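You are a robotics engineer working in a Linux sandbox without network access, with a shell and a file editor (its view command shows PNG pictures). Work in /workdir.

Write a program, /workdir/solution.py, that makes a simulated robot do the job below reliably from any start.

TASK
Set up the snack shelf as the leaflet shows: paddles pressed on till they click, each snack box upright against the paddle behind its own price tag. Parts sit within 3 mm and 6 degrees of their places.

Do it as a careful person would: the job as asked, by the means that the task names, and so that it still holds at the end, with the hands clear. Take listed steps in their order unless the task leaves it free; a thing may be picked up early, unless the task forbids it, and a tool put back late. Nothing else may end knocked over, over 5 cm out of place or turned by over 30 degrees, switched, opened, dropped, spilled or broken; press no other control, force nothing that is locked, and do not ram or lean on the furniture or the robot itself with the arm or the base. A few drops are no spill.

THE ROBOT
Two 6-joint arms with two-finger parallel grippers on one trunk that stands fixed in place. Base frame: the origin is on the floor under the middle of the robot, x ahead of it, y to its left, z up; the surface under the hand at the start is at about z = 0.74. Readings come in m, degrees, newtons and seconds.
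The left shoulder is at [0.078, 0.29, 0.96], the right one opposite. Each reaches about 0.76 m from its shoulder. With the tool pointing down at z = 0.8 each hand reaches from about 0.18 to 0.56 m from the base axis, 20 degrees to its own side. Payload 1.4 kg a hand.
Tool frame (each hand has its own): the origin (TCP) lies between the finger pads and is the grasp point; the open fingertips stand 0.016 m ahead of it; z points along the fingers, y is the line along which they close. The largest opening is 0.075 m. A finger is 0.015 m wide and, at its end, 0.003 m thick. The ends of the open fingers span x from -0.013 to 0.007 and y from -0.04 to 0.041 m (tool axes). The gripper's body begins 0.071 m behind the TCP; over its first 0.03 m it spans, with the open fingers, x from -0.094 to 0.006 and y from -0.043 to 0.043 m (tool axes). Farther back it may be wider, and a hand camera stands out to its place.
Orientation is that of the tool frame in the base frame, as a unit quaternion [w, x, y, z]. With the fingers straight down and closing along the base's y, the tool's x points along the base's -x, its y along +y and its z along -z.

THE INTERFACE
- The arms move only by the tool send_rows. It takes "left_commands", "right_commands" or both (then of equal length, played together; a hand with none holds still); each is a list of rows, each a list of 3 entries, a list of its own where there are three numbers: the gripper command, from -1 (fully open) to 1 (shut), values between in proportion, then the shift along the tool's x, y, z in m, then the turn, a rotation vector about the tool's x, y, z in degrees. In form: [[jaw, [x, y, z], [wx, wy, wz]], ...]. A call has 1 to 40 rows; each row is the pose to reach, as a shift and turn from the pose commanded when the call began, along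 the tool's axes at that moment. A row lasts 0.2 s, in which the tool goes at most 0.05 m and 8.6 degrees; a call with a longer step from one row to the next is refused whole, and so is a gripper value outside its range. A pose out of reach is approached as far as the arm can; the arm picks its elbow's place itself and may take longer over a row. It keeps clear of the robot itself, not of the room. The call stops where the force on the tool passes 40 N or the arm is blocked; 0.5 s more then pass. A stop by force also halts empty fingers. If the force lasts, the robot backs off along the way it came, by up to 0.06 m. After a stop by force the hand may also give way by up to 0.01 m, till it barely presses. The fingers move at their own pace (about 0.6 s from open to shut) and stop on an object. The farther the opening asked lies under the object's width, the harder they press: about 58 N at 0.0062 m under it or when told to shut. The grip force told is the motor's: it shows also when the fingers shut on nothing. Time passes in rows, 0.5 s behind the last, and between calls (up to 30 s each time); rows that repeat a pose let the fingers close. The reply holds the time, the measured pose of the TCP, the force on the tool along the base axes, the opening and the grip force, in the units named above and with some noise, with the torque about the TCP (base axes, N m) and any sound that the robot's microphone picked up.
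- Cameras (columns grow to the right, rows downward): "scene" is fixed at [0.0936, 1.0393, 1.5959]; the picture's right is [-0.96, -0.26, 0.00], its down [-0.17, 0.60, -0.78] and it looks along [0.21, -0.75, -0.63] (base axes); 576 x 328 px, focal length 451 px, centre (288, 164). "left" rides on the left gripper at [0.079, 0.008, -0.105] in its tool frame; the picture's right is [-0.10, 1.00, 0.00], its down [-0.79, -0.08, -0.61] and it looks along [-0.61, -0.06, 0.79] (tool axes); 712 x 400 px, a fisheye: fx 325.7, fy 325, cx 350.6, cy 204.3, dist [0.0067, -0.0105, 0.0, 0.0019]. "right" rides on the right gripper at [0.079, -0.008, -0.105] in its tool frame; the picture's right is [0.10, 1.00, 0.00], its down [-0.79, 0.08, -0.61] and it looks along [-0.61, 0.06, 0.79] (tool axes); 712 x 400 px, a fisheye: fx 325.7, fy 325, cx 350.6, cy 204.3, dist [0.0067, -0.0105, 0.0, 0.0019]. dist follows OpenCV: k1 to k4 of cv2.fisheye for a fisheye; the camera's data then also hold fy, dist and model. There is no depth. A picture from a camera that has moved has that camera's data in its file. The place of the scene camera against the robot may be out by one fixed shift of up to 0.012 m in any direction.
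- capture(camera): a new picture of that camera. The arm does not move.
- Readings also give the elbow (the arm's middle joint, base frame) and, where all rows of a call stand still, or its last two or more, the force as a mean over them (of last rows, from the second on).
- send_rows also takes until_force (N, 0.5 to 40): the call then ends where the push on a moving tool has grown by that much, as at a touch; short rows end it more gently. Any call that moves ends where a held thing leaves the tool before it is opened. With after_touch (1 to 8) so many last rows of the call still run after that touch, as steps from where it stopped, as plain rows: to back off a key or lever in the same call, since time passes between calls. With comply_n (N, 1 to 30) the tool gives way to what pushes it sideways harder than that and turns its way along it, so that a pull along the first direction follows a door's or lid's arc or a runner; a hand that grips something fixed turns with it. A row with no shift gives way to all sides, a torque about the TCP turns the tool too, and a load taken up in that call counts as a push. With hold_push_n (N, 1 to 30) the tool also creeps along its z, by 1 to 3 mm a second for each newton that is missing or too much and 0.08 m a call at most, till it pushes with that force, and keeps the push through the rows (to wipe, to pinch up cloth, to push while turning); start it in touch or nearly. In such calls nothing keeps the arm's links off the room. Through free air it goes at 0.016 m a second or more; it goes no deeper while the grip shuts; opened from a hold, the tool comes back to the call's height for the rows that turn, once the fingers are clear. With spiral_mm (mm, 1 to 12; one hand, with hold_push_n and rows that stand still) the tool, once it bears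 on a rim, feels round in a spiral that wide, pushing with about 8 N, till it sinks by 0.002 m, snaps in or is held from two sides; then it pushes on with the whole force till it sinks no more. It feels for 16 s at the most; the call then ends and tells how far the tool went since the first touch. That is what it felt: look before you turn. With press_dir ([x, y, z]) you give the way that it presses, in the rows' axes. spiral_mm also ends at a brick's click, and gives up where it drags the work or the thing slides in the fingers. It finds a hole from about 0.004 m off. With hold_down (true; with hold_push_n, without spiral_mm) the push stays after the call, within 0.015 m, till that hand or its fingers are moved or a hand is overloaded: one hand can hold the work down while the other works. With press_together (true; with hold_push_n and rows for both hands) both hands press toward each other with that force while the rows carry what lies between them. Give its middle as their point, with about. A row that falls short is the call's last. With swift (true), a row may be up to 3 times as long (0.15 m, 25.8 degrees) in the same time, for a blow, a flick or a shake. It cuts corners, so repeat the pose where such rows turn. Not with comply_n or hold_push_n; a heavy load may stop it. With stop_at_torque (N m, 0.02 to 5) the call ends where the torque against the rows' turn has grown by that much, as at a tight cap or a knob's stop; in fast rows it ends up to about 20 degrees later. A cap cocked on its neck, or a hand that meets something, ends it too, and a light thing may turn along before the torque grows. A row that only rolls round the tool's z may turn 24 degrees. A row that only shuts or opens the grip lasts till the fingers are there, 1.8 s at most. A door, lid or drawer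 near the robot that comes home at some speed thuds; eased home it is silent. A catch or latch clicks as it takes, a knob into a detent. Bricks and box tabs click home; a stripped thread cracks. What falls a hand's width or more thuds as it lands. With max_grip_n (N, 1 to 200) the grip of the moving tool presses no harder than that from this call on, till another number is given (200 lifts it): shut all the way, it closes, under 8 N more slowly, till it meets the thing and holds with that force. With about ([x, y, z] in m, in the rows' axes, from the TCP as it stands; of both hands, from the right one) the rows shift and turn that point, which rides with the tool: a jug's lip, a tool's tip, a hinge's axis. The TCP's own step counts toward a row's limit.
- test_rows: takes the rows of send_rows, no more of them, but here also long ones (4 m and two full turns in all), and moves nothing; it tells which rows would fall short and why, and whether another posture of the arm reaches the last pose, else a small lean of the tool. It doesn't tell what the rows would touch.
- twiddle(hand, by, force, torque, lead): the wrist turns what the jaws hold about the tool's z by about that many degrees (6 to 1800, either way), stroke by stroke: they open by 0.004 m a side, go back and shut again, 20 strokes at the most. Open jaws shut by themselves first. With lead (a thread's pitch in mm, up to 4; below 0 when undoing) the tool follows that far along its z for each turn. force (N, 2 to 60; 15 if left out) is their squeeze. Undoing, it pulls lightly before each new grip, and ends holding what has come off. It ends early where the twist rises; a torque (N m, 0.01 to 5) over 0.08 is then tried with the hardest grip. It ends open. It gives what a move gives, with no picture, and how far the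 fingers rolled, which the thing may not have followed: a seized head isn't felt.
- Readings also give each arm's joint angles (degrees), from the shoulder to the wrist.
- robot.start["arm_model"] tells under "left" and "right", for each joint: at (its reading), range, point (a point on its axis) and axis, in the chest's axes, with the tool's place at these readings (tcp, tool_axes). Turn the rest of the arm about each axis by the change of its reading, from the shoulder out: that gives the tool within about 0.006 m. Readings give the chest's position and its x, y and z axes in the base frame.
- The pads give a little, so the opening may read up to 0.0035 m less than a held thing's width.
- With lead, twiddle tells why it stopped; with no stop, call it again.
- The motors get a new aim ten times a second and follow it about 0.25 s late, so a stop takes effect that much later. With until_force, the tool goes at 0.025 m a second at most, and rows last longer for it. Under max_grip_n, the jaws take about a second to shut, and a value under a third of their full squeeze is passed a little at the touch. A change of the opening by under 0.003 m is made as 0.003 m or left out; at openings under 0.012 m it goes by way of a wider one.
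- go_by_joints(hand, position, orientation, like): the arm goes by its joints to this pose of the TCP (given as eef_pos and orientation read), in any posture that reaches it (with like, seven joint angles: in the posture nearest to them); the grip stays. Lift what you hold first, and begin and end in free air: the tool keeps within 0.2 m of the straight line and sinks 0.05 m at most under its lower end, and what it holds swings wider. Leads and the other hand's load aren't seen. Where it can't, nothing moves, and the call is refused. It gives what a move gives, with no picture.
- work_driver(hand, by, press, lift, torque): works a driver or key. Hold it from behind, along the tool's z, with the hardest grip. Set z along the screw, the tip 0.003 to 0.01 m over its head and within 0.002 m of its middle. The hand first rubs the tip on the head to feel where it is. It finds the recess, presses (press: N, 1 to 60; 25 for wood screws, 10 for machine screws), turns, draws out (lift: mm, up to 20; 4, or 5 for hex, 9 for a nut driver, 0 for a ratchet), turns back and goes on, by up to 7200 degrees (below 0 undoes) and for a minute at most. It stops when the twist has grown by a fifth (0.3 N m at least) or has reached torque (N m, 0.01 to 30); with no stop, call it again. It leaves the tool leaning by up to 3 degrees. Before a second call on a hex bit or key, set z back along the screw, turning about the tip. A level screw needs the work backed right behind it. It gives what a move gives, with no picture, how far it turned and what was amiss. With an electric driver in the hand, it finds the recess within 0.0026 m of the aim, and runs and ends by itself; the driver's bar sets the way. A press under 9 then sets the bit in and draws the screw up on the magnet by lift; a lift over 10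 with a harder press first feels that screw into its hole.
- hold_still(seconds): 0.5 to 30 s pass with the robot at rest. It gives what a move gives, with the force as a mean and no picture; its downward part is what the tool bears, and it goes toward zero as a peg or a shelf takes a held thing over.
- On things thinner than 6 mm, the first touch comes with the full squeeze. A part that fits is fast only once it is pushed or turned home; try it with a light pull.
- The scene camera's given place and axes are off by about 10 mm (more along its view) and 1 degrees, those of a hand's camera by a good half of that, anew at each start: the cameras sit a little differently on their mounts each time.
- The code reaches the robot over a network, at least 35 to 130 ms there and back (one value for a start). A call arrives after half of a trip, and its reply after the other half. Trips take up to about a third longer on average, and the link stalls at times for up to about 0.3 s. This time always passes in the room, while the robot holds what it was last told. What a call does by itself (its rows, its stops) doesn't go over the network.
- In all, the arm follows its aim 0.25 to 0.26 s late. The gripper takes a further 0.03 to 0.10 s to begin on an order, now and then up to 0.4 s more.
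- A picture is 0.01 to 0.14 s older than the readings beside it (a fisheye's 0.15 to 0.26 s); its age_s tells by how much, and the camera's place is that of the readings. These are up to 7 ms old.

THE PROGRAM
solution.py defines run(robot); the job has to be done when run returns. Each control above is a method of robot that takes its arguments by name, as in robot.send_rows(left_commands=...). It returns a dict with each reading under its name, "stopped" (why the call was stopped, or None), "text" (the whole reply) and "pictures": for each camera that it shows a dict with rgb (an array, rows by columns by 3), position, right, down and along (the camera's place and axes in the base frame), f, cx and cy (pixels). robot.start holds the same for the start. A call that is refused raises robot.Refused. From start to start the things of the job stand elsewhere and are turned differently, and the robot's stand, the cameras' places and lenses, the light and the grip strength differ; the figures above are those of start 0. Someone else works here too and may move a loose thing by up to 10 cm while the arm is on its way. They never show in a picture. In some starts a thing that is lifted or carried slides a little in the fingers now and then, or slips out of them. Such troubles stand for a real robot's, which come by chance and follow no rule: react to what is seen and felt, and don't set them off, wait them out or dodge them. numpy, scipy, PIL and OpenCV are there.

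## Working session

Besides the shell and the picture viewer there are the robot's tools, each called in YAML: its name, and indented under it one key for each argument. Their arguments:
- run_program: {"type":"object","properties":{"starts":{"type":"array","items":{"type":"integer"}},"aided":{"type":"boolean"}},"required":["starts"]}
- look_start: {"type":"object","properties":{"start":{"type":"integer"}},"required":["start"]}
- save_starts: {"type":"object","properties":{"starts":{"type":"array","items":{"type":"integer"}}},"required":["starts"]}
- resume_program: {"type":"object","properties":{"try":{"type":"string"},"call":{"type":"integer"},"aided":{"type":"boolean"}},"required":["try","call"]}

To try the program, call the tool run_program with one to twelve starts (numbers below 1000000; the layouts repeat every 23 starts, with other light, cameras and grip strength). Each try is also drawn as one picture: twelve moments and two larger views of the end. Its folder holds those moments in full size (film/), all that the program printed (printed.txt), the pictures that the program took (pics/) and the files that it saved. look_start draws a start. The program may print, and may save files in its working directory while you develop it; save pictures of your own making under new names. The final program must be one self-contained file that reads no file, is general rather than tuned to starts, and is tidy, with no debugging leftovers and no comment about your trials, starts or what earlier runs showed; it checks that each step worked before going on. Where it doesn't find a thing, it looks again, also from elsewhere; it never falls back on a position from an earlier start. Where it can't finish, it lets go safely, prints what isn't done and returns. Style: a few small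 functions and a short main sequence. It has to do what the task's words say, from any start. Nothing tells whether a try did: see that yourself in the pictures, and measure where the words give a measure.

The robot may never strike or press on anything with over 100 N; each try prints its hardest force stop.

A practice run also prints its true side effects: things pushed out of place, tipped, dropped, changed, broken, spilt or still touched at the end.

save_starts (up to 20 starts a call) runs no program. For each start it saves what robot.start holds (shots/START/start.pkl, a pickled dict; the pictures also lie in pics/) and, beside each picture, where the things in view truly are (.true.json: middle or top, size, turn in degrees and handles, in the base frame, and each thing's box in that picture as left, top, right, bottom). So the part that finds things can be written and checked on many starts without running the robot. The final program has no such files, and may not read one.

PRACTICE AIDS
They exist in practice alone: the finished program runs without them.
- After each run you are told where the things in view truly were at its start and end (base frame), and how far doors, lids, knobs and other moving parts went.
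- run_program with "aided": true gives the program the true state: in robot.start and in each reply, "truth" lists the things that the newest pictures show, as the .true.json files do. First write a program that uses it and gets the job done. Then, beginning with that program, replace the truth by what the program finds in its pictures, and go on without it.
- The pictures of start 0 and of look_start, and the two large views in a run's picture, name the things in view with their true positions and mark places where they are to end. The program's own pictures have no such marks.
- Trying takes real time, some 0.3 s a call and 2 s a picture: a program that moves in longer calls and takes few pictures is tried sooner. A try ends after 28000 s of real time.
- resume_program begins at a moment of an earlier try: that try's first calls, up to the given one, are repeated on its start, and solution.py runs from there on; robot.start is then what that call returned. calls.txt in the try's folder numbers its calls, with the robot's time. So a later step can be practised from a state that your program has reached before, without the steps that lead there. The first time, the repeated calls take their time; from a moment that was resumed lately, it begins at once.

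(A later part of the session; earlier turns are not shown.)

```bash
cd /workdir; cat src/h_job.py
```

```text
# ---------------------------------------------------------------- handling the parts

STOCK = {SHELF: 1, LEAFLET: 1, **dict.fromkeys(BOXES, 1), TRACK: 3, BLOCK: 1, **dict.fromkeys(TAGS, 1), DIVIDER: 2, RACK: 1, PADDLE: 3}
# Tool poses from which the left hand looks over its half of the table: x, y, z, heading, lean. The right mirrors them.
PARKED = (230, 450, 235, 0, 0)
VIEWS = [(265, 470, 220, 0, 0), (265, 260, 220, 0, 0), (290, 50, 220, -10, 0), (400, 20, 225, -10, 10), (490, 70, 240, -15, 22),
         (420, 240, 220, -50, 8), (390, 270, 220, 10, 6), (510, 280, 240, 0, 20), (490, 480, 240, 10, 20), (390, 500, 220, 10, 6)]
RUB = [(1.5, -2), (-2.5, -1), (3, 0), (-3, 1), (1, 2)]
SLIP = np.array([1, .03, 1, .05, 1.5, .05])  # how a thing can shift between the finger pads


def view_pose(arm, view):
    x, y, z, heading, lean = view
    return tool_at((x, y * arm.side, z), heading * arm.side, lean)


def onto_tongue(way):
    """A paddle's way onto its tongue: it is drawn over the tongue's top till its socket drops on."""
    return move(z=46), move(0, -2.5 * way, 22.5), [[
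        (move(0, -2.5 * way, 16.5), (0, 0, 0)), (move(0, 3 * way, 16.5), (0, .6 * way, -1.6)), (move(z=2), (0, 0, -1))]]


def along_wall():
    """A divider's way into its guides: nose down, into the back guide first, and down along the back wall."""
    def at(y, height, push=(0, 0, 0), dip=3):
        return move(0, 84 + y, height) @ turn(0, dip) @ move(0, -84), push

    return at(-13, 80)[0], at(-3, 46)[0], [[at(-1, 37), at(0, 34, (0, .2, -1.2))], [at(1.5, 28, (0, .8, 0)), at(1.5, 22, (0, .8, -1.2))],
                                           [at(1.5, 10, (0, .7, -1)), at(1, 0, (0, .3, -1.5), 0)]]


def corner_first(side, face):
    """A tag's way into its slot: tipped so that one corner enters, over to the slot's wall and to its end, and down."""
    def at(x, y, height, push=(0, 0, 0), tilt=5, lean=6):
        return (move(x * side, y * face, height) @ turn(1, tilt * side) @ turn(0, -lean * face) @ move(-25 * side, -2 * face),
                np.multiply(push, (side, face, 1)))

    return at(21, -1, 40)[0], at(21, 0, 18)[0], [[
        at(21, 0, 11), at(21, 1, 10, (0, .2, -.6)), at(21, 3, 8, (0, 1.1, -.7)), at(26, 2.5, 7.5, (1.7, .4, -.7)),
        at(26, 2.5, 3, (1.2, .3, -1), 3, 2), at(25.6, 2.3, 0, (.3, .1, -1.4), 1, 0)]]


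def against_paddle():
    """A box's way: leaning forward, down in front of its paddle, back till its foot presses against it, and onto the track."""
    def at(y, height, push=(0, 0, 0), lean=4.5):
        return move(0, 18 + y, height) @ turn(0, lean) @ move(0, -18), push

    return at(-22, 72)[0], at(-9, 13)[0], [[at(-3, 9), at(1.5, 7, (0, .7, 0)), at(1.5, 3, (0, .7, -1)), at(1.5, 0, (0, .6, -1.8), 3.5)]]


class Job:
    def __init__(self, robot):
        self.world = World()
        self.arms = [Arm(robot, self.world, name) for name in SIDE]
        self.stock = {kind: [Thing(self.world, kind) for _ in range(count)] for kind, count in STOCK.items()}
        self.shelf, self.random = self.stock[SHELF][0], np.random.default_rng(0)
        self.failures, self.shunned, self.trims, self.baffled = [], [], {}, 0

    # -------------------------------------------- looking

    def park(self, but=None):
        for arm in self.arms:
            if arm is not but and norm(step_of(inv(view_pose(arm, PARKED)) @ arm.pose())) > 40:
                arm.travel(view_pose(arm, PARKED))

    def look_from(self, arm, views):
        self.park(arm)
        pictures, arm.opening = [], arm.opening if arm.held else 75
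        for view in views:
            tool = arm.poses_at(arm.joints_along(view_pose(arm, view)))
            if Obstacles(solids_round(arm, arm.held)).clearance(tool[None], arm.balls())[0] > 5:
                arm.travel(tool)
                pictures.append(arm.look())
        return pictures

    def survey(self):
        """Calibrates the arms and cameras on the shelf, and finds all things."""
        world, sets = self.world, []
        for arm in self.arms:
            arm.resume()
        for arm in self.arms:
            sets.append(self.look_from(arm, VIEWS))
            calibrate_camera(world, sets[-1])
        for _ in range(3):
            pictures = sets[0] + sets[1]
            for picture in pictures:
                picture.forget()
            if any(find(world, [self.shelf], some, 6) for some in sets):
                break
            sets = [self.look_from(arm, self.other_views()) for arm in self.arms]
        else:
            return
        left = Chart(pictures).best_pictures(self.shelf)
        for least in .85, .75, .6:
            left = [picture for picture in left if picture.arm.drift(30) or not world.measure(picture, self.shelf, least, 4).good]
        if not self.take_stock(pictures):
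            self.look_again()

    def other_views(self):
        return VIEWS + self.random.uniform(-1, 1, (len(VIEWS), 5)) * [25, 50, 10, 20, 6] + [10, 0, -10, 0, 6]

    def take_stock(self, pictures, efforts=(3, 9), fallen=False):
        """Looks for what is missing; tells whether all is found."""
        for effort in efforts:
            for things in self.stock.values():
                missing = [thing for thing in things if not thing.known]
                if missing:
                    find(self.world, missing, pictures, effort, fallen)
        show_stock(self, pictures)
        return all(thing.known for things in self.stock.values() for thing in things if thing.kind not in HOLDERS)

    def look_again(self, near=None):
        """Looks from other places, first round the point near, and drops and finds anew what has moved."""
        log('LOOK AGAIN', near)
        for reach in [330] * (near is not None) + [np.inf]:
            views, pictures = self.other_views(), []
            for arm in self.arms:
                some = [view for view in views if near is None or norm([view[0] + 60 - near[0], view[1] * arm.side - near[1]]) < reach]
                pictures += self.look_from(arm, some) if some else []
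            chart = Chart(pictures)
            for thing in self.world.things:
                if thing.bearer is None:
                    thing.loosen(ON_TABLE)
                    thing.known = confirm(self.world, thing, chart, 2, 1) > .45
            self.recover(chart, .62)
            if self.take_stock(pictures):
                return
        self.recover(chart, .4)
        self.take_stock(pictures, [1], fallen=True)

    def recover(self, chart, enough):
        """Takes back the parts that were missed on the shelf, if they are there after all."""
        for thing in itertools.chain(*self.stock.values()):
            if not thing.known and thing.bearer in self.world.things:
                thing.loosen(ON_TABLE * 2)
                thing.known = confirm(self.world, thing, chart, 2, 1) > enough

    def spot(self, picture, thing):
        """Measures a thing that may have shifted a little; tells whether the picture agrees with it."""
        world, held = self.world, thing.bearer in self.arms
        free, borne = SLIP if held else ON_TABLE, thing.bearer in world.things
        thing.loosen(free * (.05 if borne else .3))
        fit = world.fit(picture, thing)
        for enough, wider in (.85, 4), (.65, 10):
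            if fit.share() < enough and not thing.latched:
                state = world.state()
                thing.loosen(free * wider + (.1 if held else .5))
                wide = world.fit(picture, thing, 3)
                gain = wide.support * wide.amount - fit.support * fit.amount
                if wide.share() > max(fit.share(), .65) and gain > 4 + 10 * borne + .06 * fit.amount + wide.surprise ** 2:
                    log('WIDE', thing.kind.name, fit.share(), wide.share(), gain, wide.surprise, step_of(inv(fit.pose) @ wide.pose))
                    fit = wide
                else:
                    world.restore(state)
        if fit.share() > .55 and fit.amount and fit.surprise < 6:
            world.learn(picture, thing, fit)
        note(picture, thing, fit)
        return fit.share() > .5 or thing.latched

    def watch(self, arm, *targets):
        """Takes a picture and refines the estimates by it; the first target has to be in its place. Returns those that are."""
        arm.check_grip()
        picture, tool = arm.look(True), arm.pose()[:3, 3]
        others = [thing for thing in self.world.things if thing not in (*targets, arm.held) and thing.kind not in (LEAFLET, *HOLDERS)]
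        near = sorted(others, key=lambda thing: norm(thing.pose()[:3, 3] - tool) - 150 * (thing is self.shelf))[:7]
        for thing in sorted(near, key=lambda thing: -self.world.fit(picture, thing).amount)[:4]:
            note(picture, thing, self.world.measure(picture, thing, .75, 1))  # KEEP
        found = [thing for thing in dict.fromkeys([*targets, arm.held]) if thing and self.spot(picture, thing)]
        compare(arm, targets)
        if targets and targets[0] not in found:
            raise Missing(targets[0])
        return found

    def inspect(self, goals):
        """Looks at the whole shelf from two sides, and measures the parts in these places against it."""
        parts = [part for goal in goals for part in self.stock[goal.kind] if goal.holds(part)]
        middle, found = self.shelf.pose()[:3, 3], []
        arm = min(self.arms, key=lambda arm: norm(arm.pose()[:3, 3] - middle))
        self.park(arm)
        for part in parts:
            part.loosen(ON_TABLE * .1 + (part.kind in BOXES) * ON_TABLE * 1.2)
        for aside in 60, -60:
            point = carry(self.shelf.pose(), np.array([[aside, -20, 40]]))[0]
            out = point[:2] - [60, 300 * arm.side]
            arm.travel(tool_at(point, np.degrees(np.arctan2(out[1], out[0])) / 2, 22 * ramp(norm(out), 420, 650)) @ move(44, 0, -190))
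            found += self.watch(arm, self.shelf, *parts)
            log('INSPECT', *[goal.offset(part)[:3] for goal, part in zip(goals, parts)])
        for part in parts:
            if part not in found:
                raise Missing(part)

    # -------------------------------------------- handling

    def take(self, arm, part, grip):
        """Grips the part and lifts it; tells whether it is in the hand."""
        kind = part.kind

        def tool(height):
            return move(z=height) @ part.pose() @ kind.grips[grip]

        depth = carry(part.pose(), part.shape.corners)[..., 2].max() - tool(0)[2, 3] + 16
        self.park(arm)
        arm.opening, arm.squeeze, expected = kind.openings[grip], 200, part.pose()
        arm.travel(tool(depth + 35))
        self.watch(arm, part)
        for _ in range(4):
            if norm((part.pose() - expected)[:3, 3]) > 25:
                raise Missing(part)
            if not arm.settle(tool(depth + 5), tool(0)):
                return False
            self.watch(arm, part)
            off = step_of(inv(tool(depth + 5)) @ arm.pose())
            log('hover miss', off)
            if abs(off[1]) < 1.5 and norm(off) < 4:
                break
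        arm.slide([tool(0)], 8)
        off = step_of(inv(arm.pose()) @ tool(0))
        if norm(off) < 9:
            arm.set_fingers(0, kind.force)
        log('grip', off, arm.gap, arm.reply[arm.name + '_gripper_force'])
        if not -4.5 < arm.gap - kind.widths[grip] < 2.5:
            arm.set_fingers(kind.openings[grip])
            arm.lift(depth + 35)
            return False
        arm.held, arm.grasp, arm.clicked, part.planned = part, arm.gap, False, kind.grips[grip]
        height = 25 if part.bearer is None else 60
        part.put(arm, pose_of(off * [1, 0, 1, 0, 1, 0]) @ inv(kind.grips[grip]), SLIP * 1.5 + .45)
        arm.lift(height, 5)
        self.watch(arm)
        return True

    def take_aim(self, arm, place, shift, onward, within):
        """Brings the held part to this shift of its place, unless it is there already; tells whether it is near."""
        for _ in range(3):
            if norm(place.miss(arm.held, shift)[:2]) > within:
                if not arm.settle(arm.bringing(place.pose(shift)), arm.bringing(place.pose(onward))):
                    return False
                log('above', step_of(inv(place.pose(shift)) @ arm.held.pose()))
        return norm(place.miss(arm.held, shift)[:2]) < within + 4

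    def sink(self, arm, place, leg, leeway):
        """Takes the held part along a leg of its way, rubbing it to and fro if it sticks; tells whether it got down."""
        end = leg[-1][0]
        for _ in range(2):
            if not arm.guide([place.pose(shift) for shift, _ in leg], [place.frame()[:3, :3] @ push for _, push in leg]):
                return False
            height = place.miss(arm.held, end)[2]
            log('sunk', _, step_of(inv(place.frame()) @ arm.held.pose() @ inv(place.turn)), height)
            if height < leeway:
                return True
            leg = [(move(x, y, height) @ end, (.5 * np.sign(x), 0, -1.3)) for x, y in RUB] + leg[-1:]
        return False

    def lower(self, arm, place):
        """Brings the held part down into its place; tells whether it got there."""
        part, targets = arm.held, [] if place.bearer is None else [self.shelf, place.bearer]
        rooms = [arm.room_at(arm.bringing(place.pose(low))) for _, low, _ in place.ways]
        ways = [place.ways[i] for i in np.argsort(rooms)[::-1] if rooms[i] >= min(max(rooms), 5)]
        if part.slip() > 6:
            part.planned = inv(part.local)
        self.park(arm)
        offset = trim = self.trims.get((arm, part), 0) * place.free
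        for (high, low, legs), seek in zip(ways * 4, (.5, -.5, 1, 0)):
            low, legs = pose_of(offset) @ low, [[(pose_of(offset) @ shift, push) for shift, push in leg] for leg in legs]
            arm.travel(arm.bringing(place.pose(high)))
            self.watch(arm, *targets)
            if part.slip() > 10 or not self.take_aim(arm, place, high, low, 5):
                return False
            if high[2, 3] - low[2, 3] > 50:
                arm.slide([arm.bringing(place.pose(move(z=(high - low)[2, 3] * .45) @ low))])
            arm.settle(arm.bringing(place.pose(low)), arm.bringing(place.pose(legs[0][0][0])))
            self.watch(arm, *targets)
            down = (part.slip() < 10 and self.take_aim(arm, place, low, legs[0][0][0], 6 if place.bearer is None else 1.6)
                    and all(self.sink(arm, place, leg, place.leeway[2] if leg is legs[-1] else 2.5) for leg in legs))
            self.watch(arm, *targets)
            log('  seen', place.offset(part), place.miss(part))
            seated = down and (place.miss(part, pose_of(trim))[:2] < place.leeway[:2]).all()
            if seated:
                catch = part.kind is PADDLE and place.bearer is not None
                part.latched = catch and (arm.clicked or any(arm.press(force) for force in (14, 19, 24, 29, 34)))
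                if part.latched or not catch:
                    return True
            if place.free.any():
                offset = offset - .55 * place.free * (place.offset(part) - trim).clip(-5, 5)
            else:
                offset = self.random.uniform(-1, 1, 6) * [1.6, 1, 0, 0, 0, .5] + [0, seek * (place.leeway[1] - 4), 0, 0, 0, 0]
            arm.lift(max(high[2, 3] - place.offset(part)[2], 3), 8)
            if seated or part.slip() > 10:
                return False
        return False

    def let_go(self, arm, place):
        """Releases the part and looks at it; how far it is from where it seemed in the hand trims the next try."""
        part, arm.held, seemed = arm.held, None, place.offset(arm.held)
        part.put(place.bearer, place.local @ pose_of(seemed * place.free) @ place.turn, place.free * 1.2 + .35)
        arm.relax()
        arm.set_fingers(min(75, arm.gap + 12))
        arm.lift(carry(part.pose(), part.shape.corners)[..., 2].max() - arm.pose()[2, 3] + 35, 8)
        self.watch(arm, part)
        if place.bearer is not None:
            self.trims[arm, part] = (seemed - place.offset(part)).clip(-4, 4) * [.8, 0, 0, 0, 0, 0]
        log('released', place.offset(part))

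    def empty_hands(self):
        """Lays what a hand still holds on a free spot of the table, just as it hangs."""
        for arm in [arm for arm in self.arms if arm.held]:
            part, tool, balls = arm.held, arm.pose(), arm.balls()
            tools = SPOTS @ move(*-tool[:2, 3], 1 - (carry(tool, balls[:, :3])[:, 2] - balls[:, 3]).min()) @ tool
            tools = tools[np.argsort(-arm.room_at(tools))[:400:4]]
            tool = tools[Obstacles(solids_round(arm, part)).clearance(move(z=40) @ tools, balls).round().argmax()]
            part.known = False
            with contextlib.suppress(Missing):
                arm.travel(move(z=40) @ tool)
                arm.slide([tool], 6)
            arm.held = None
            arm.set_fingers(min(75, arm.gap + 20))
            arm.lift(110, 8)

    # -------------------------------------------- the steps

    def empty(self, goals):
        return [goal for goal in goals if not any(goal.holds(part) for part in self.stock[goal.kind])]

    def plan(self, goal, goals):
        """The cheapest next move toward the goal: cost, arm, grip, place and part."""
        spare = [part for part in self.stock[goal.kind]
                 if part.located() and (part.passing or not any(other.holds(part) for other in goals))]
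        in_the_way = [part for part in spare if norm((part.pose() - goal.pose())[:3, 3]) < 40]
        spare = ([part for part in spare if part.bearer in self.arms] or in_the_way or spare) * goal.bearer.located()
        slots = [other for other in goals if other is not goal
                 and all(norm((part.pose() - other.pose())[:3, 3]) > 10 for part in self.world.things)]
        stops = slots if goal.kind in (DIVIDER, *TAGS) else None
        plans = [(*Planner(self.arms, part, self.failures, self.shunned).plan(goal, stops), part) for part in spare]
        return min(plans, key=lambda plan: plan[0], default=[np.inf])

    def advance(self, goal, goals):
        """Makes one move toward the goal."""
        cost, *plan = self.plan(goal, goals)
        if cost == np.inf:
            log('NO PLAN', goal.kind.name)
            self.baffled += 1
            self.empty_hands()
            return self.look_again()
        arm, grip, place, part = plan
        log('PLAN', part.kind.name, round(cost, 1), arm.name, arm.held is None and part.kind.widths[grip], 'to', place.pose()[:3, 3])
        if not arm.held:
            if not self.take(arm, part, grip):
                self.failures.append((arm, part, part.kind.grips[grip]))
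        elif self.lower(arm, place):
            part.passing = place.local is not goal.local
            self.let_go(arm, place)
        elif place.bearer is None and part.slip() < 10:
            self.shunned.append(place.local[:2, 3])
        else:
            self.failures.append((arm, part, inv(part.local)))

    def fill(self, goals):
        """Does one step of the leaflet, the hardest place first, and checks it; returns the places that are still empty."""
        goal = None
        for _ in range(15 * len(goals)):
            checkpoint(self)
            try:
                empty = self.empty(goals)
                if empty:
                    if goal not in empty:
                        held = [arm.held.kind for arm in self.arms if arm.held]  # DEV
                        empty = [goal for goal in empty if goal.kind in held] or empty  # DEV
                        goal = max(empty, key=lambda goal: np.nan_to_num(self.plan(goal, goals)[0], posinf=0))
                    self.advance(goal, goals)
                if not self.empty(goals):
                    self.inspect(goals)
            except Missing as missing:
                thing = missing.args[0]
                log('MISSING', thing.kind.name)
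                near, thing.known = thing.pose()[:2, 3], False
                self.look_again(near)
            if not self.empty(goals) or self.baffled > 2:
                break
        log('STEP DONE', len(self.empty(goals)), time.process_time())
        return self.empty(goals)

    def steps(self):
        """The places of each step of the leaflet."""
        tipped = [corner_first(side, face) for side in (-1, 1) for face in (-1, 1)]
        return [[Place(TRACK, self.shelf, move(x, 5, 12.5), [straight_down(8, 4, -15)], FAST, (6, 8, 4.5)) for x in LANES],
                [Place(PADDLE, track, move(0, 61.3, 13.5), [onto_tongue(-1), onto_tongue(1)]) for track in self.stock[TRACK]],
                [Place(DIVIDER, self.shelf, move(x, 5, 12.5), [along_wall()], FAST, (5, 13, 8)) for x in GUIDES],
                [Place(kind, self.shelf, move(x, -87, 18), tipped) for kind, x in zip(TAGS, LANES)],
                [Place(kind, self.shelf, move(x, 35.3, 26), [against_paddle()], ACROSS, (1.7, 8, 4.5)) for kind, x in zip(BOXES, LANES)]]
```

```bash
cd /workdir; cat src/d_world.py src/g_plan.py src/i_run.py
```

```text
# ---------------------------------------------------------------- where things are

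# An arm's errors: joint offsets, their drift, sag under gravity, give under the motors' push, base shift, camera mount.
OFFSET, DRIFT, SAG, GIVE, BASE, MOUNT = np.split(np.arange(31), [6, 12, 16, 22, 25])
USUAL = np.r_[np.zeros(12), 0, -.2, 1.4, 1, -.4, -.1, -.1, -.1, -.1, -.1, np.zeros(9)]
WANDER = np.array([.12, .15, .15, .2, .2, .2])
SPREAD = np.r_[2, 2.5, 2.5, 3, 3, 3, WANDER, .1, .15, .5, .8, [.12] * 6, 4, 4, 2, 5, 5, 9, .7, .7, .7]
ON_TABLE = np.array([1, 1, 0, 0, 0, 1])
MODEL_ERROR = np.diag([.15, .15, .15, .1, .1, .1]) ** 2


class World:
    """One Kalman filter over both arms' errors and the poses of all things."""

    def __init__(self):
        self.members, self.doubt = [], np.zeros((0, 0))

    @property
    def things(self):
        return [member for member in self.members if isinstance(member, Thing) and member.located()]

    def enrol(self, member, spread):
        member.slots = len(self.doubt) + np.arange(len(spread))
        self.members.append(member)
        self.doubt = np.pad(self.doubt, (0, len(spread)))
        self.unsettle(member.slots, np.diag(spread) ** 2)

    def unsettle(self, slots, doubt):
        self.doubt[slots] = self.doubt[:, slots] = 0
        self.doubt[np.ix_(slots, slots)] = doubt

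    def state(self):
        return self.doubt.copy(), [(member, dict(vars(member))) for member in self.members]

    def restore(self, state):
        self.doubt = state[0].copy()
        for member, values in state[1]:
            vars(member).update(values)

    def fade(self, slots, kept, spread):
        self.doubt[slots] *= kept[:, None]
        self.doubt[:, slots] *= kept
        self.doubt[slots, slots] += (1 - kept ** 2) * spread ** 2

    def view(self, picture, thing):
        """The thing in the camera's frame, and how that changes with the filter's state."""
        slots = np.unique(np.r_[picture.arm.slots, thing.chain()])
        change = np.vstack([np.zeros(len(self.doubt)), np.eye(len(self.doubt))[slots] * .01])
        poses = inv(picture.camera(change)) @ thing.pose(change)
        slopes = np.zeros((6, len(self.doubt)))
        slopes[:, slots] = step_of(inv(poses[0]) @ poses[1:]).T * 100
        return poses[0], slopes

    def solids(self, frame, but):
        return [(frame @ thing.pose(), thing.shape.boxes) for thing in self.things if thing is not but]

    def fit(self, picture, thing, tries=1):
        guess, slopes = self.view(picture, thing)
        doubt, others, fits = slopes @ self.doubt @ slopes.T + MODEL_ERROR, self.solids(inv(picture.camera()), thing), []
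        while not fits or len(fits) < tries and fits[-1].spread > 2 and fits[-1].support < .85:
            fits.append(Fit(picture, thing.shape, guess, doubt, others, len(fits)))
        return max(fits, key=lambda fit: fit.support)

    def learn(self, picture, thing, fit):
        soften = inv(np.eye(6) + fit.sureness @ MODEL_ERROR)
        sureness, pull, done = soften @ fit.sureness, soften @ fit.pull, np.zeros(len(self.doubt))
        for _ in range(2):
            now, slopes = self.view(picture, thing)
            gain = self.doubt @ slopes.T @ inv(np.eye(6) + sureness @ slopes @ self.doubt @ slopes.T)
            change = gain @ (pull - sureness @ (step_of(inv(fit.pose) @ now) - slopes @ done))
            for member in self.members:
                member.shift((change - done)[member.slots])
            done = change
        self.doubt -= gain @ sureness @ slopes @ self.doubt
        self.doubt = (self.doubt + self.doubt.T) / 2

    def measure(self, picture, thing, least=.55, tries=3):
        """Corrects the estimates by what the picture shows of the thing, if the fit is good."""
        fit = self.fit(picture, thing, tries)
        fit.good = fit.support > least and fit.surprise < 6
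        if fit.good:
            self.learn(picture, thing, fit)
        return fit


class Thing:
    """A shape at a pose that is kept relative to its bearer: the table (None), another thing or an arm."""

    def __init__(self, world, kind, bearer=None):
        self.world, self.kind, self.shape, self.local, self.bearer = world, kind, kind.shape, np.eye(4), bearer
        self.known, self.latched, self.passing, self.planned = False, False, False, None
        world.enrol(self, np.zeros(6))

    def located(self):
        return self.known and (not isinstance(self.bearer, Thing) or self.bearer.located())

    def pose(self, change=None):
        local = self.local if change is None else self.local @ pose_of(change[..., self.slots])
        return local if self.bearer is None else self.bearer.pose(change) @ local

    def chain(self):
        return self.slots if self.bearer is None else np.r_[self.slots, self.bearer.chain()]

    def shift(self, step):
        self.local = self.local @ pose_of(step)

    def slip(self):
        """How far it sits in the hand from the grip that was planned."""
        return norm(step_of(self.local @ self.planned))

    def put(self, bearer, local, spread):
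        """Starts the estimate anew."""
        self.bearer, self.local = bearer, local
        self.world.unsettle(self.slots, 0)
        self.loosen(spread)

    def loosen(self, spread):
        """Adds doubt along the bearer's axes: about the TCP when in a hand, else about the thing's own origin."""
        axes = inv(self.local) @ (np.eye(4) if isinstance(self.bearer, Linkage) else move(*self.local[:3, 3]))
        slopes = step_of(axes @ pose_of(np.eye(6) * .01) @ inv(axes)).T * 100 * spread
        self.world.doubt[np.ix_(self.slots, self.slots)] += slopes @ slopes.T


class Linkage:
    """An arm's readings and what is known of their errors."""

    def __init__(self, world, name, start):
        self.world, self.name, self.side, self.errors = world, name, SIDE[name], USUAL.copy()
        world.enrol(self, SPREAD)
        self.read(start)
        self.aim, self.table_colour = self.q, None
        shot = start['pictures'][name]
        camera = move(*np.array(shot['position']) * 1000 - [0, 0, TABLE])
        camera[:3, :3] = Rotation.from_matrix(np.c_[shot['right'], shot['down'], shot['along']]).as_matrix()
        self.bracket = inv(forward(self.side, self.q)) @ camera

    def read(self, reply):
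        """Takes the joint angles, sharpened by the finer reading of the tool's pose."""
        tool = move(*np.array(reply[self.name + '_eef_pos']) * 1000 - [0, 0, TABLE])
        tool[:3, :3] = Rotation.from_quat(np.roll(reply[self.name + '_orientation'], -1)).as_matrix()
        q, trust = np.delete(reply[self.name + '_joint angles'], 2), np.repeat([.3, .6], 3)
        back = inv(forward(self.side, q))
        slopes = step_of(back @ forward(self.side, q + np.eye(6) * .01)) * 100 * trust
        self.q = q + np.linalg.solve(slopes @ slopes.T + np.eye(6), slopes @ (trust * step_of(back @ tool)))
        self.gap = reply[self.name + '_finger_gap'] * 1000

    def misreading(self, q, errors):
        """What to add to joint readings to get the true angles."""
        upper, fore, dip = np.radians(np.moveaxis(np.cumsum(q[..., 1:4], -1), -1, 0))
        wrist = 1.6 * np.sin(dip)
        elbow = wrist + 5.2 * np.sin(fore - .24)
        loads = np.stack([elbow + 8.6 * np.sin(upper), elbow, wrist, .5 * np.cos(dip) * -np.cos(np.radians(q[..., 4]))], -1)
        return errors[..., OFFSET] + errors[..., DRIFT] + (errors[..., SAG] * loads) @ np.eye(6)[1:5]

    def pose(self, change=None, moment=None):
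        """The tool's true pose, now or at the moment of a picture."""
        moment, errors = moment or self, self.errors + (0 if change is None else change[..., self.slots])
        q = moment.q + self.misreading(moment.q, errors) + errors[..., GIVE] * np.clip(moment.aim - moment.q, -2, 2)
        return move(*np.moveaxis(errors[..., BASE], -1, 0)) @ forward(self.side, q)

    def poses_at(self, q):
        return move(*self.errors[BASE]) @ forward(self.side, q + self.misreading(q, self.errors))

    def joints_for(self, tool):
        """The readings at which the tool truly has this pose."""
        true = backward(self.side, move(*-self.errors[BASE]) @ tool)
        rough = true - self.misreading(true - self.errors[OFFSET], self.errors)
        return true - self.misreading(rough, self.errors)

    def mount(self, change=None):
        return self.bracket @ pose_of(self.errors[MOUNT] + (0 if change is None else change[..., self.slots[MOUNT]]))

    def chain(self):
        return self.slots

    def shift(self, step):
        self.errors = self.errors + step

    def drift(self, moved):
        kept = np.full(6, np.exp(-norm(moved) / 30))
        self.errors = self.errors.copy()
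        self.errors[DRIFT] *= kept
        self.world.fade(self.slots[DRIFT], kept, WANDER)


def finger_shape(gap):
    outer = [(7, 3.8, 9.2), (6.9, 5.2, 1.2), (7, 7.6, -12.7), (7, 11, -20.8), (6.8, 16.6, -33.8), (6.7, 21.3, -44.8)]
    inner = [(-2.6, 0, 14.5), (-16.3, .3, 2.2), (-29.5, 1.1, -13.8), (-46.8, 2.3, -32.8)]
    edges = []
    for (line, out), side in itertools.product([(outer, 1), (inner, -1)], (-1, 1)):
        line = (np.array(line) + [0, gap / 2, 0]) * [1, side, 1]
        edges += [(a, b, (0, side * out, 0), (1, 0, 0), (DARK, -1, 0)) for a, b in zip(line, line[1:])]
    return Shape([(0, 0, 0, 0, 0, 0)], edges, spacing=1.2)


def calibrate_camera(world, pictures):
    """Finds the table's colour, and the camera's place from the fingers, which stand out in the pictures' mean."""
    table, seen = grid(range(220, 560, 10), range(-400, 401, 10), [0]), []
    for picture in pictures:
        where = picture.at(picture.project(carry(inv(picture.camera()), table)))
        seen += list(picture.smooth()[where][picture.free[where]])
    seen = np.log(np.array(seen) + 12)
    pictures[0].arm.table_colour = seen[np.argsort(seen[:, 0] - seen[:, 2])[len(seen) // 20:len(seen) // 2]].mean(0)
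    mean = copy.copy(pictures[-1])
    mean.rgb, mean.maps = np.mean([picture.rgb for picture in pictures], 0), {}
    mean.free = np.ones_like(mean.free)
    fingers = Thing(world, Kind('fingers', finger_shape(mean.gap), []), mean.arm)
    world.measure(mean, fingers, .45)


# ---------------------------------------------------------------- choosing grips

REGRIP = 7
FAST, ACROSS = np.zeros(6), np.array([1, 0, 0, 0, 0, 1])
SPOTS = flat(*grid(range(240, 561, 40), range(-400, 401, 40), range(0, 360, 30)).T)


def straight_down(depth, touch=0, start=0):
    """A way into a place, as shifts of it: one to travel to, one to take aim from, and legs of (shift, push in N)."""
    return move(0, start, depth + 30), move(z=depth + 6), [[(move(z=touch), (0, 0, 0)), (UPRIGHT, (0, 0, -1.4))]]


class Place:
    """Where a part may be put: a spot on a bearer and the ways into it.

    Free are the components of its pose that nothing there sets; leeway is how far off it may seem when it is in.
    """

    def __init__(self, kind, bearer, local, ways, free=FAST, leeway=(5, 5, 4.5), turn=UPRIGHT):
        self.kind, self.bearer, self.local, self.ways, self.free, self.leeway, self.turn = kind, bearer, local, ways, free, leeway, turn

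    def frame(self):
        return self.local if self.bearer is None else self.bearer.pose() @ self.local

    def pose(self, shift=UPRIGHT):
        return self.frame() @ shift @ self.turn

    def turned(self):
        """The same place for each way round that the part may be."""
        return [Place(self.kind, self.bearer, self.local, self.ways, self.free, self.leeway, self.turn @ way) for way in self.kind.turns]

    def offset(self, part):
        return step_of(inv(self.frame()) @ part.pose() @ inv(self.turn))

    def miss(self, part, shift=UPRIGHT):
        """How far the part's lower corners are from where this shift has them: across, along and above."""
        corners = carry(shift @ self.turn, part.shape.corners.reshape(-1, 3))
        low = corners[corners[:, 2] < corners[:, 2].min() + 10]
        off = carry(inv(self.frame()) @ part.pose() @ inv(shift @ self.turn), low) - low
        return np.r_[abs(off[:, :2]).max(0), off[:, 2].max()]

    def holds(self, part):
        """Whether the part sits here as it should."""
        middle = move(*part.shape.points.mean(0))
        off = step_of(inv(self.pose() @ middle) @ part.pose() @ part.kind.turns @ middle)
        near = (norm(off[:, :3] / ([2.1, 2.5, 3.3] if self.free.any() else 3.3), axis=1) < 1) & (norm(off[:, 3:], axis=1) < 5)
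        return part.known and part.bearer is self.bearer and (part.latched if part.kind is PADDLE else near.any())


class Planner:
    """Weighs all grips of both arms on a part, and the stops on the way at which it could be gripped anew."""

    def __init__(self, arms, part, failures, shunned):
        kind, self.arms, self.part, self.holder = part.kind, arms, part, part.bearer if part.bearer in arms else None
        self.grips, self.widths, self.openings, self.costs = kind.grips, kind.widths, kind.openings, kind.costs
        self.tilts = [76] * len(kind.grips) + [110] * bool(self.holder)
        if self.holder:
            like = norm(step_of(part.local @ kind.grips), axis=1).argmin()
            self.grips = np.r_[self.grips, [part.planned if part.slip() < 6 else inv(part.local)]]
            self.widths, self.openings, self.costs = [np.r_[each, each[like]] for each in (self.widths, self.openings, self.costs)]
        self.shunned = np.reshape(shunned, (-1, 2))
        self.solids = {arm: solids_round(arm, part) for arm in arms}
        self.blame = {arm: sum(5 * (norm(step_of(inv(grip) @ self.grips), axis=1) < 25) for *who, grip in failures if who == [arm, part])
                      for arm in arms}

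    def reach_costs(self, arm, poses, wanted=True, high=None):
        tools = poses[:, None] @ self.grips
        raised = move(z=45) @ tools if high is None else high[None, None] @ self.grips
        tilt = np.degrees(np.arccos(np.clip(-tools[..., 2, 2], -1, 1)))
        costs, some = np.full(tilt.shape, np.inf), (tilt < self.tilts) & wanted
        spare, above = arm.room_at(tools[some]), arm.room_at(raised[some])
        costs[some] = np.where((spare > 2) & (above > -1.5), 4 * ramp(spare, 12, 2) ** 2 + 4 * ramp(above, 10, -3) ** 2, np.inf)
        return costs + (tilt / 45) ** 2 + self.costs + self.blame[arm] + ramp(poses[:, 1, 3:] * arm.side, 0, -300)

    def crowd_costs(self, arm, pose, solids, wanted, spare=100):
        """What it costs to come near the part itself and, opened by spare only, near the solids."""
        costs, clear = np.full(len(self.grips), np.inf), np.inf
        if wanted.any():
            narrow = np.minimum(self.openings, self.widths + spare)
            for some, openings in ([(pose, self.part.shape.boxes)], self.openings), (solids, narrow):
                if some:
                    balls = {opening: hand_balls(arm.side, opening) for opening in set(openings[wanted])}
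                    hands = np.array([balls[opening] for opening in openings[wanted]])
                    clear = np.minimum(clear, Obstacles(some).clearance(pose @ self.grips[wanted], hands))
            costs[wanted] = np.where(clear > .5, 8 * ramp(clear, 6, .5) ** 2, np.inf)
        return costs

    def grip_costs(self, pose, spare=100, high=None):
        """The cost of each grip of one arm and then of the other, with the part at this pose."""
        reach = [self.reach_costs(arm, pose[None], True, high)[0] for arm in self.arms]
        return np.concatenate([costs + self.crowd_costs(arm, pose, self.solids[arm], costs < np.inf, spare)
                               for arm, costs in zip(self.arms, reach)])

    @staticmethod
    def by_way_of(stops, ends):
        """The least cost from each grip and from each stop to an end."""
        for _ in range(3):
            from_stop = (stops + ends).min(1) + REGRIP
            ends = np.minimum(ends, (stops + from_stop[:, None]).min(0))
        return ends, from_stop

    def table_stops(self, starts, ends):
        """The free spots on the table that promise most, and the least cost from each grip to an end by way of any."""
        places, costs, obstacles = [], [], Obstacles(self.part.world.solids(np.eye(4), self.part))
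        for rest, _ in self.part.kind.rests:
            points = carry(rest, self.part.shape.points[::10])
            fallen = points @ [[1, 0, 0], [0, 1, 0], [0, -.8 * (self.part.kind is PADDLE), 0]]
            outline = np.r_[points * [1, 1, 0], fallen[::2]]
            alone = self.crowd_costs(self.arms[0], rest, [], np.ones(len(self.grips), bool))
            for spots in [SPOTS[k::12] for k in range(12 // len(self.part.kind.turns))]:
                free = spots[(obstacles.distance(carry(spots, outline)).min((1, 2)) > 22)
                             & (norm(spots[:, None, :2, 3] - self.shunned, axis=-1) > 50).all(1)]
                costs.append(np.hstack([self.reach_costs(arm, free @ rest, alone < np.inf) + alone for arm in self.arms]))
                places += [(spot, rest) for spot in free]
        costs = np.concatenate(costs)
        ends, onward = self.by_way_of(costs, ends)
        through = (costs + starts).min(1) + onward
        chosen = np.argsort(through)[np.unique(np.geomspace(1, max(1, np.isfinite(through).sum()), 40).astype(int)) - 1]
        return [Place(self.part.kind, None, places[i][0], [straight_down(0)], ON_TABLE, (12, 12, 9), places[i][1]) for i in chosen], ends

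    def plan(self, goal, stops=None):
        """The whole cost, and arm, grip and place for the next move."""
        if self.holder:
            starts = np.full(2 * len(self.grips), np.inf)
            starts[(self.arms.index(self.holder) + 1) * len(self.grips) - 1] = 0
        else:
            starts = self.grip_costs(self.part.pose())
        places = goal.turned()
        costs = 1.5 * np.array([self.grip_costs(place.pose(), 3, place.pose(goal.ways[0][0])) for place in places])
        ends, direct = costs.min(0), (starts + costs.min(0)).min()
        if direct > REGRIP + 4 + starts.min() + ends.min() or direct == np.inf:
            if stops is None:
                stops, ends = self.table_stops(starts, ends)
            stops = [way for stop in stops for way in stop.turned()]
            if stops:
                at_stops = np.array([self.grip_costs(stop.pose(), 100, stop.pose(stop.ways[0][0])) + 4 * (stop.bearer is not None)
                                     for stop in stops])
                costs, places = np.r_[costs, at_stops + self.by_way_of(at_stops, ends)[1][:, None]], places + stops
        place, choice = np.unravel_index((costs + starts).argmin(), costs.shape)
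        return (costs + starts).min(), self.arms[choice // len(self.grips)], choice % len(self.grips), places[place]


def run(robot):
    job = Job(robot)
    steps = job.steps()
    try:
        job.survey()
        for goals in steps:
            if job.fill(goals):
                break
    except robot.Refused as refusal:
        print('The robot refused a call:', refusal)
    job.empty_hands()
    job.park()
    undone = [goal.kind.name for goals in steps for goal in job.empty(goals)]
    print('Not in place: ' + ', '.join(undone) if undone else 'The shelf is set up.')
```

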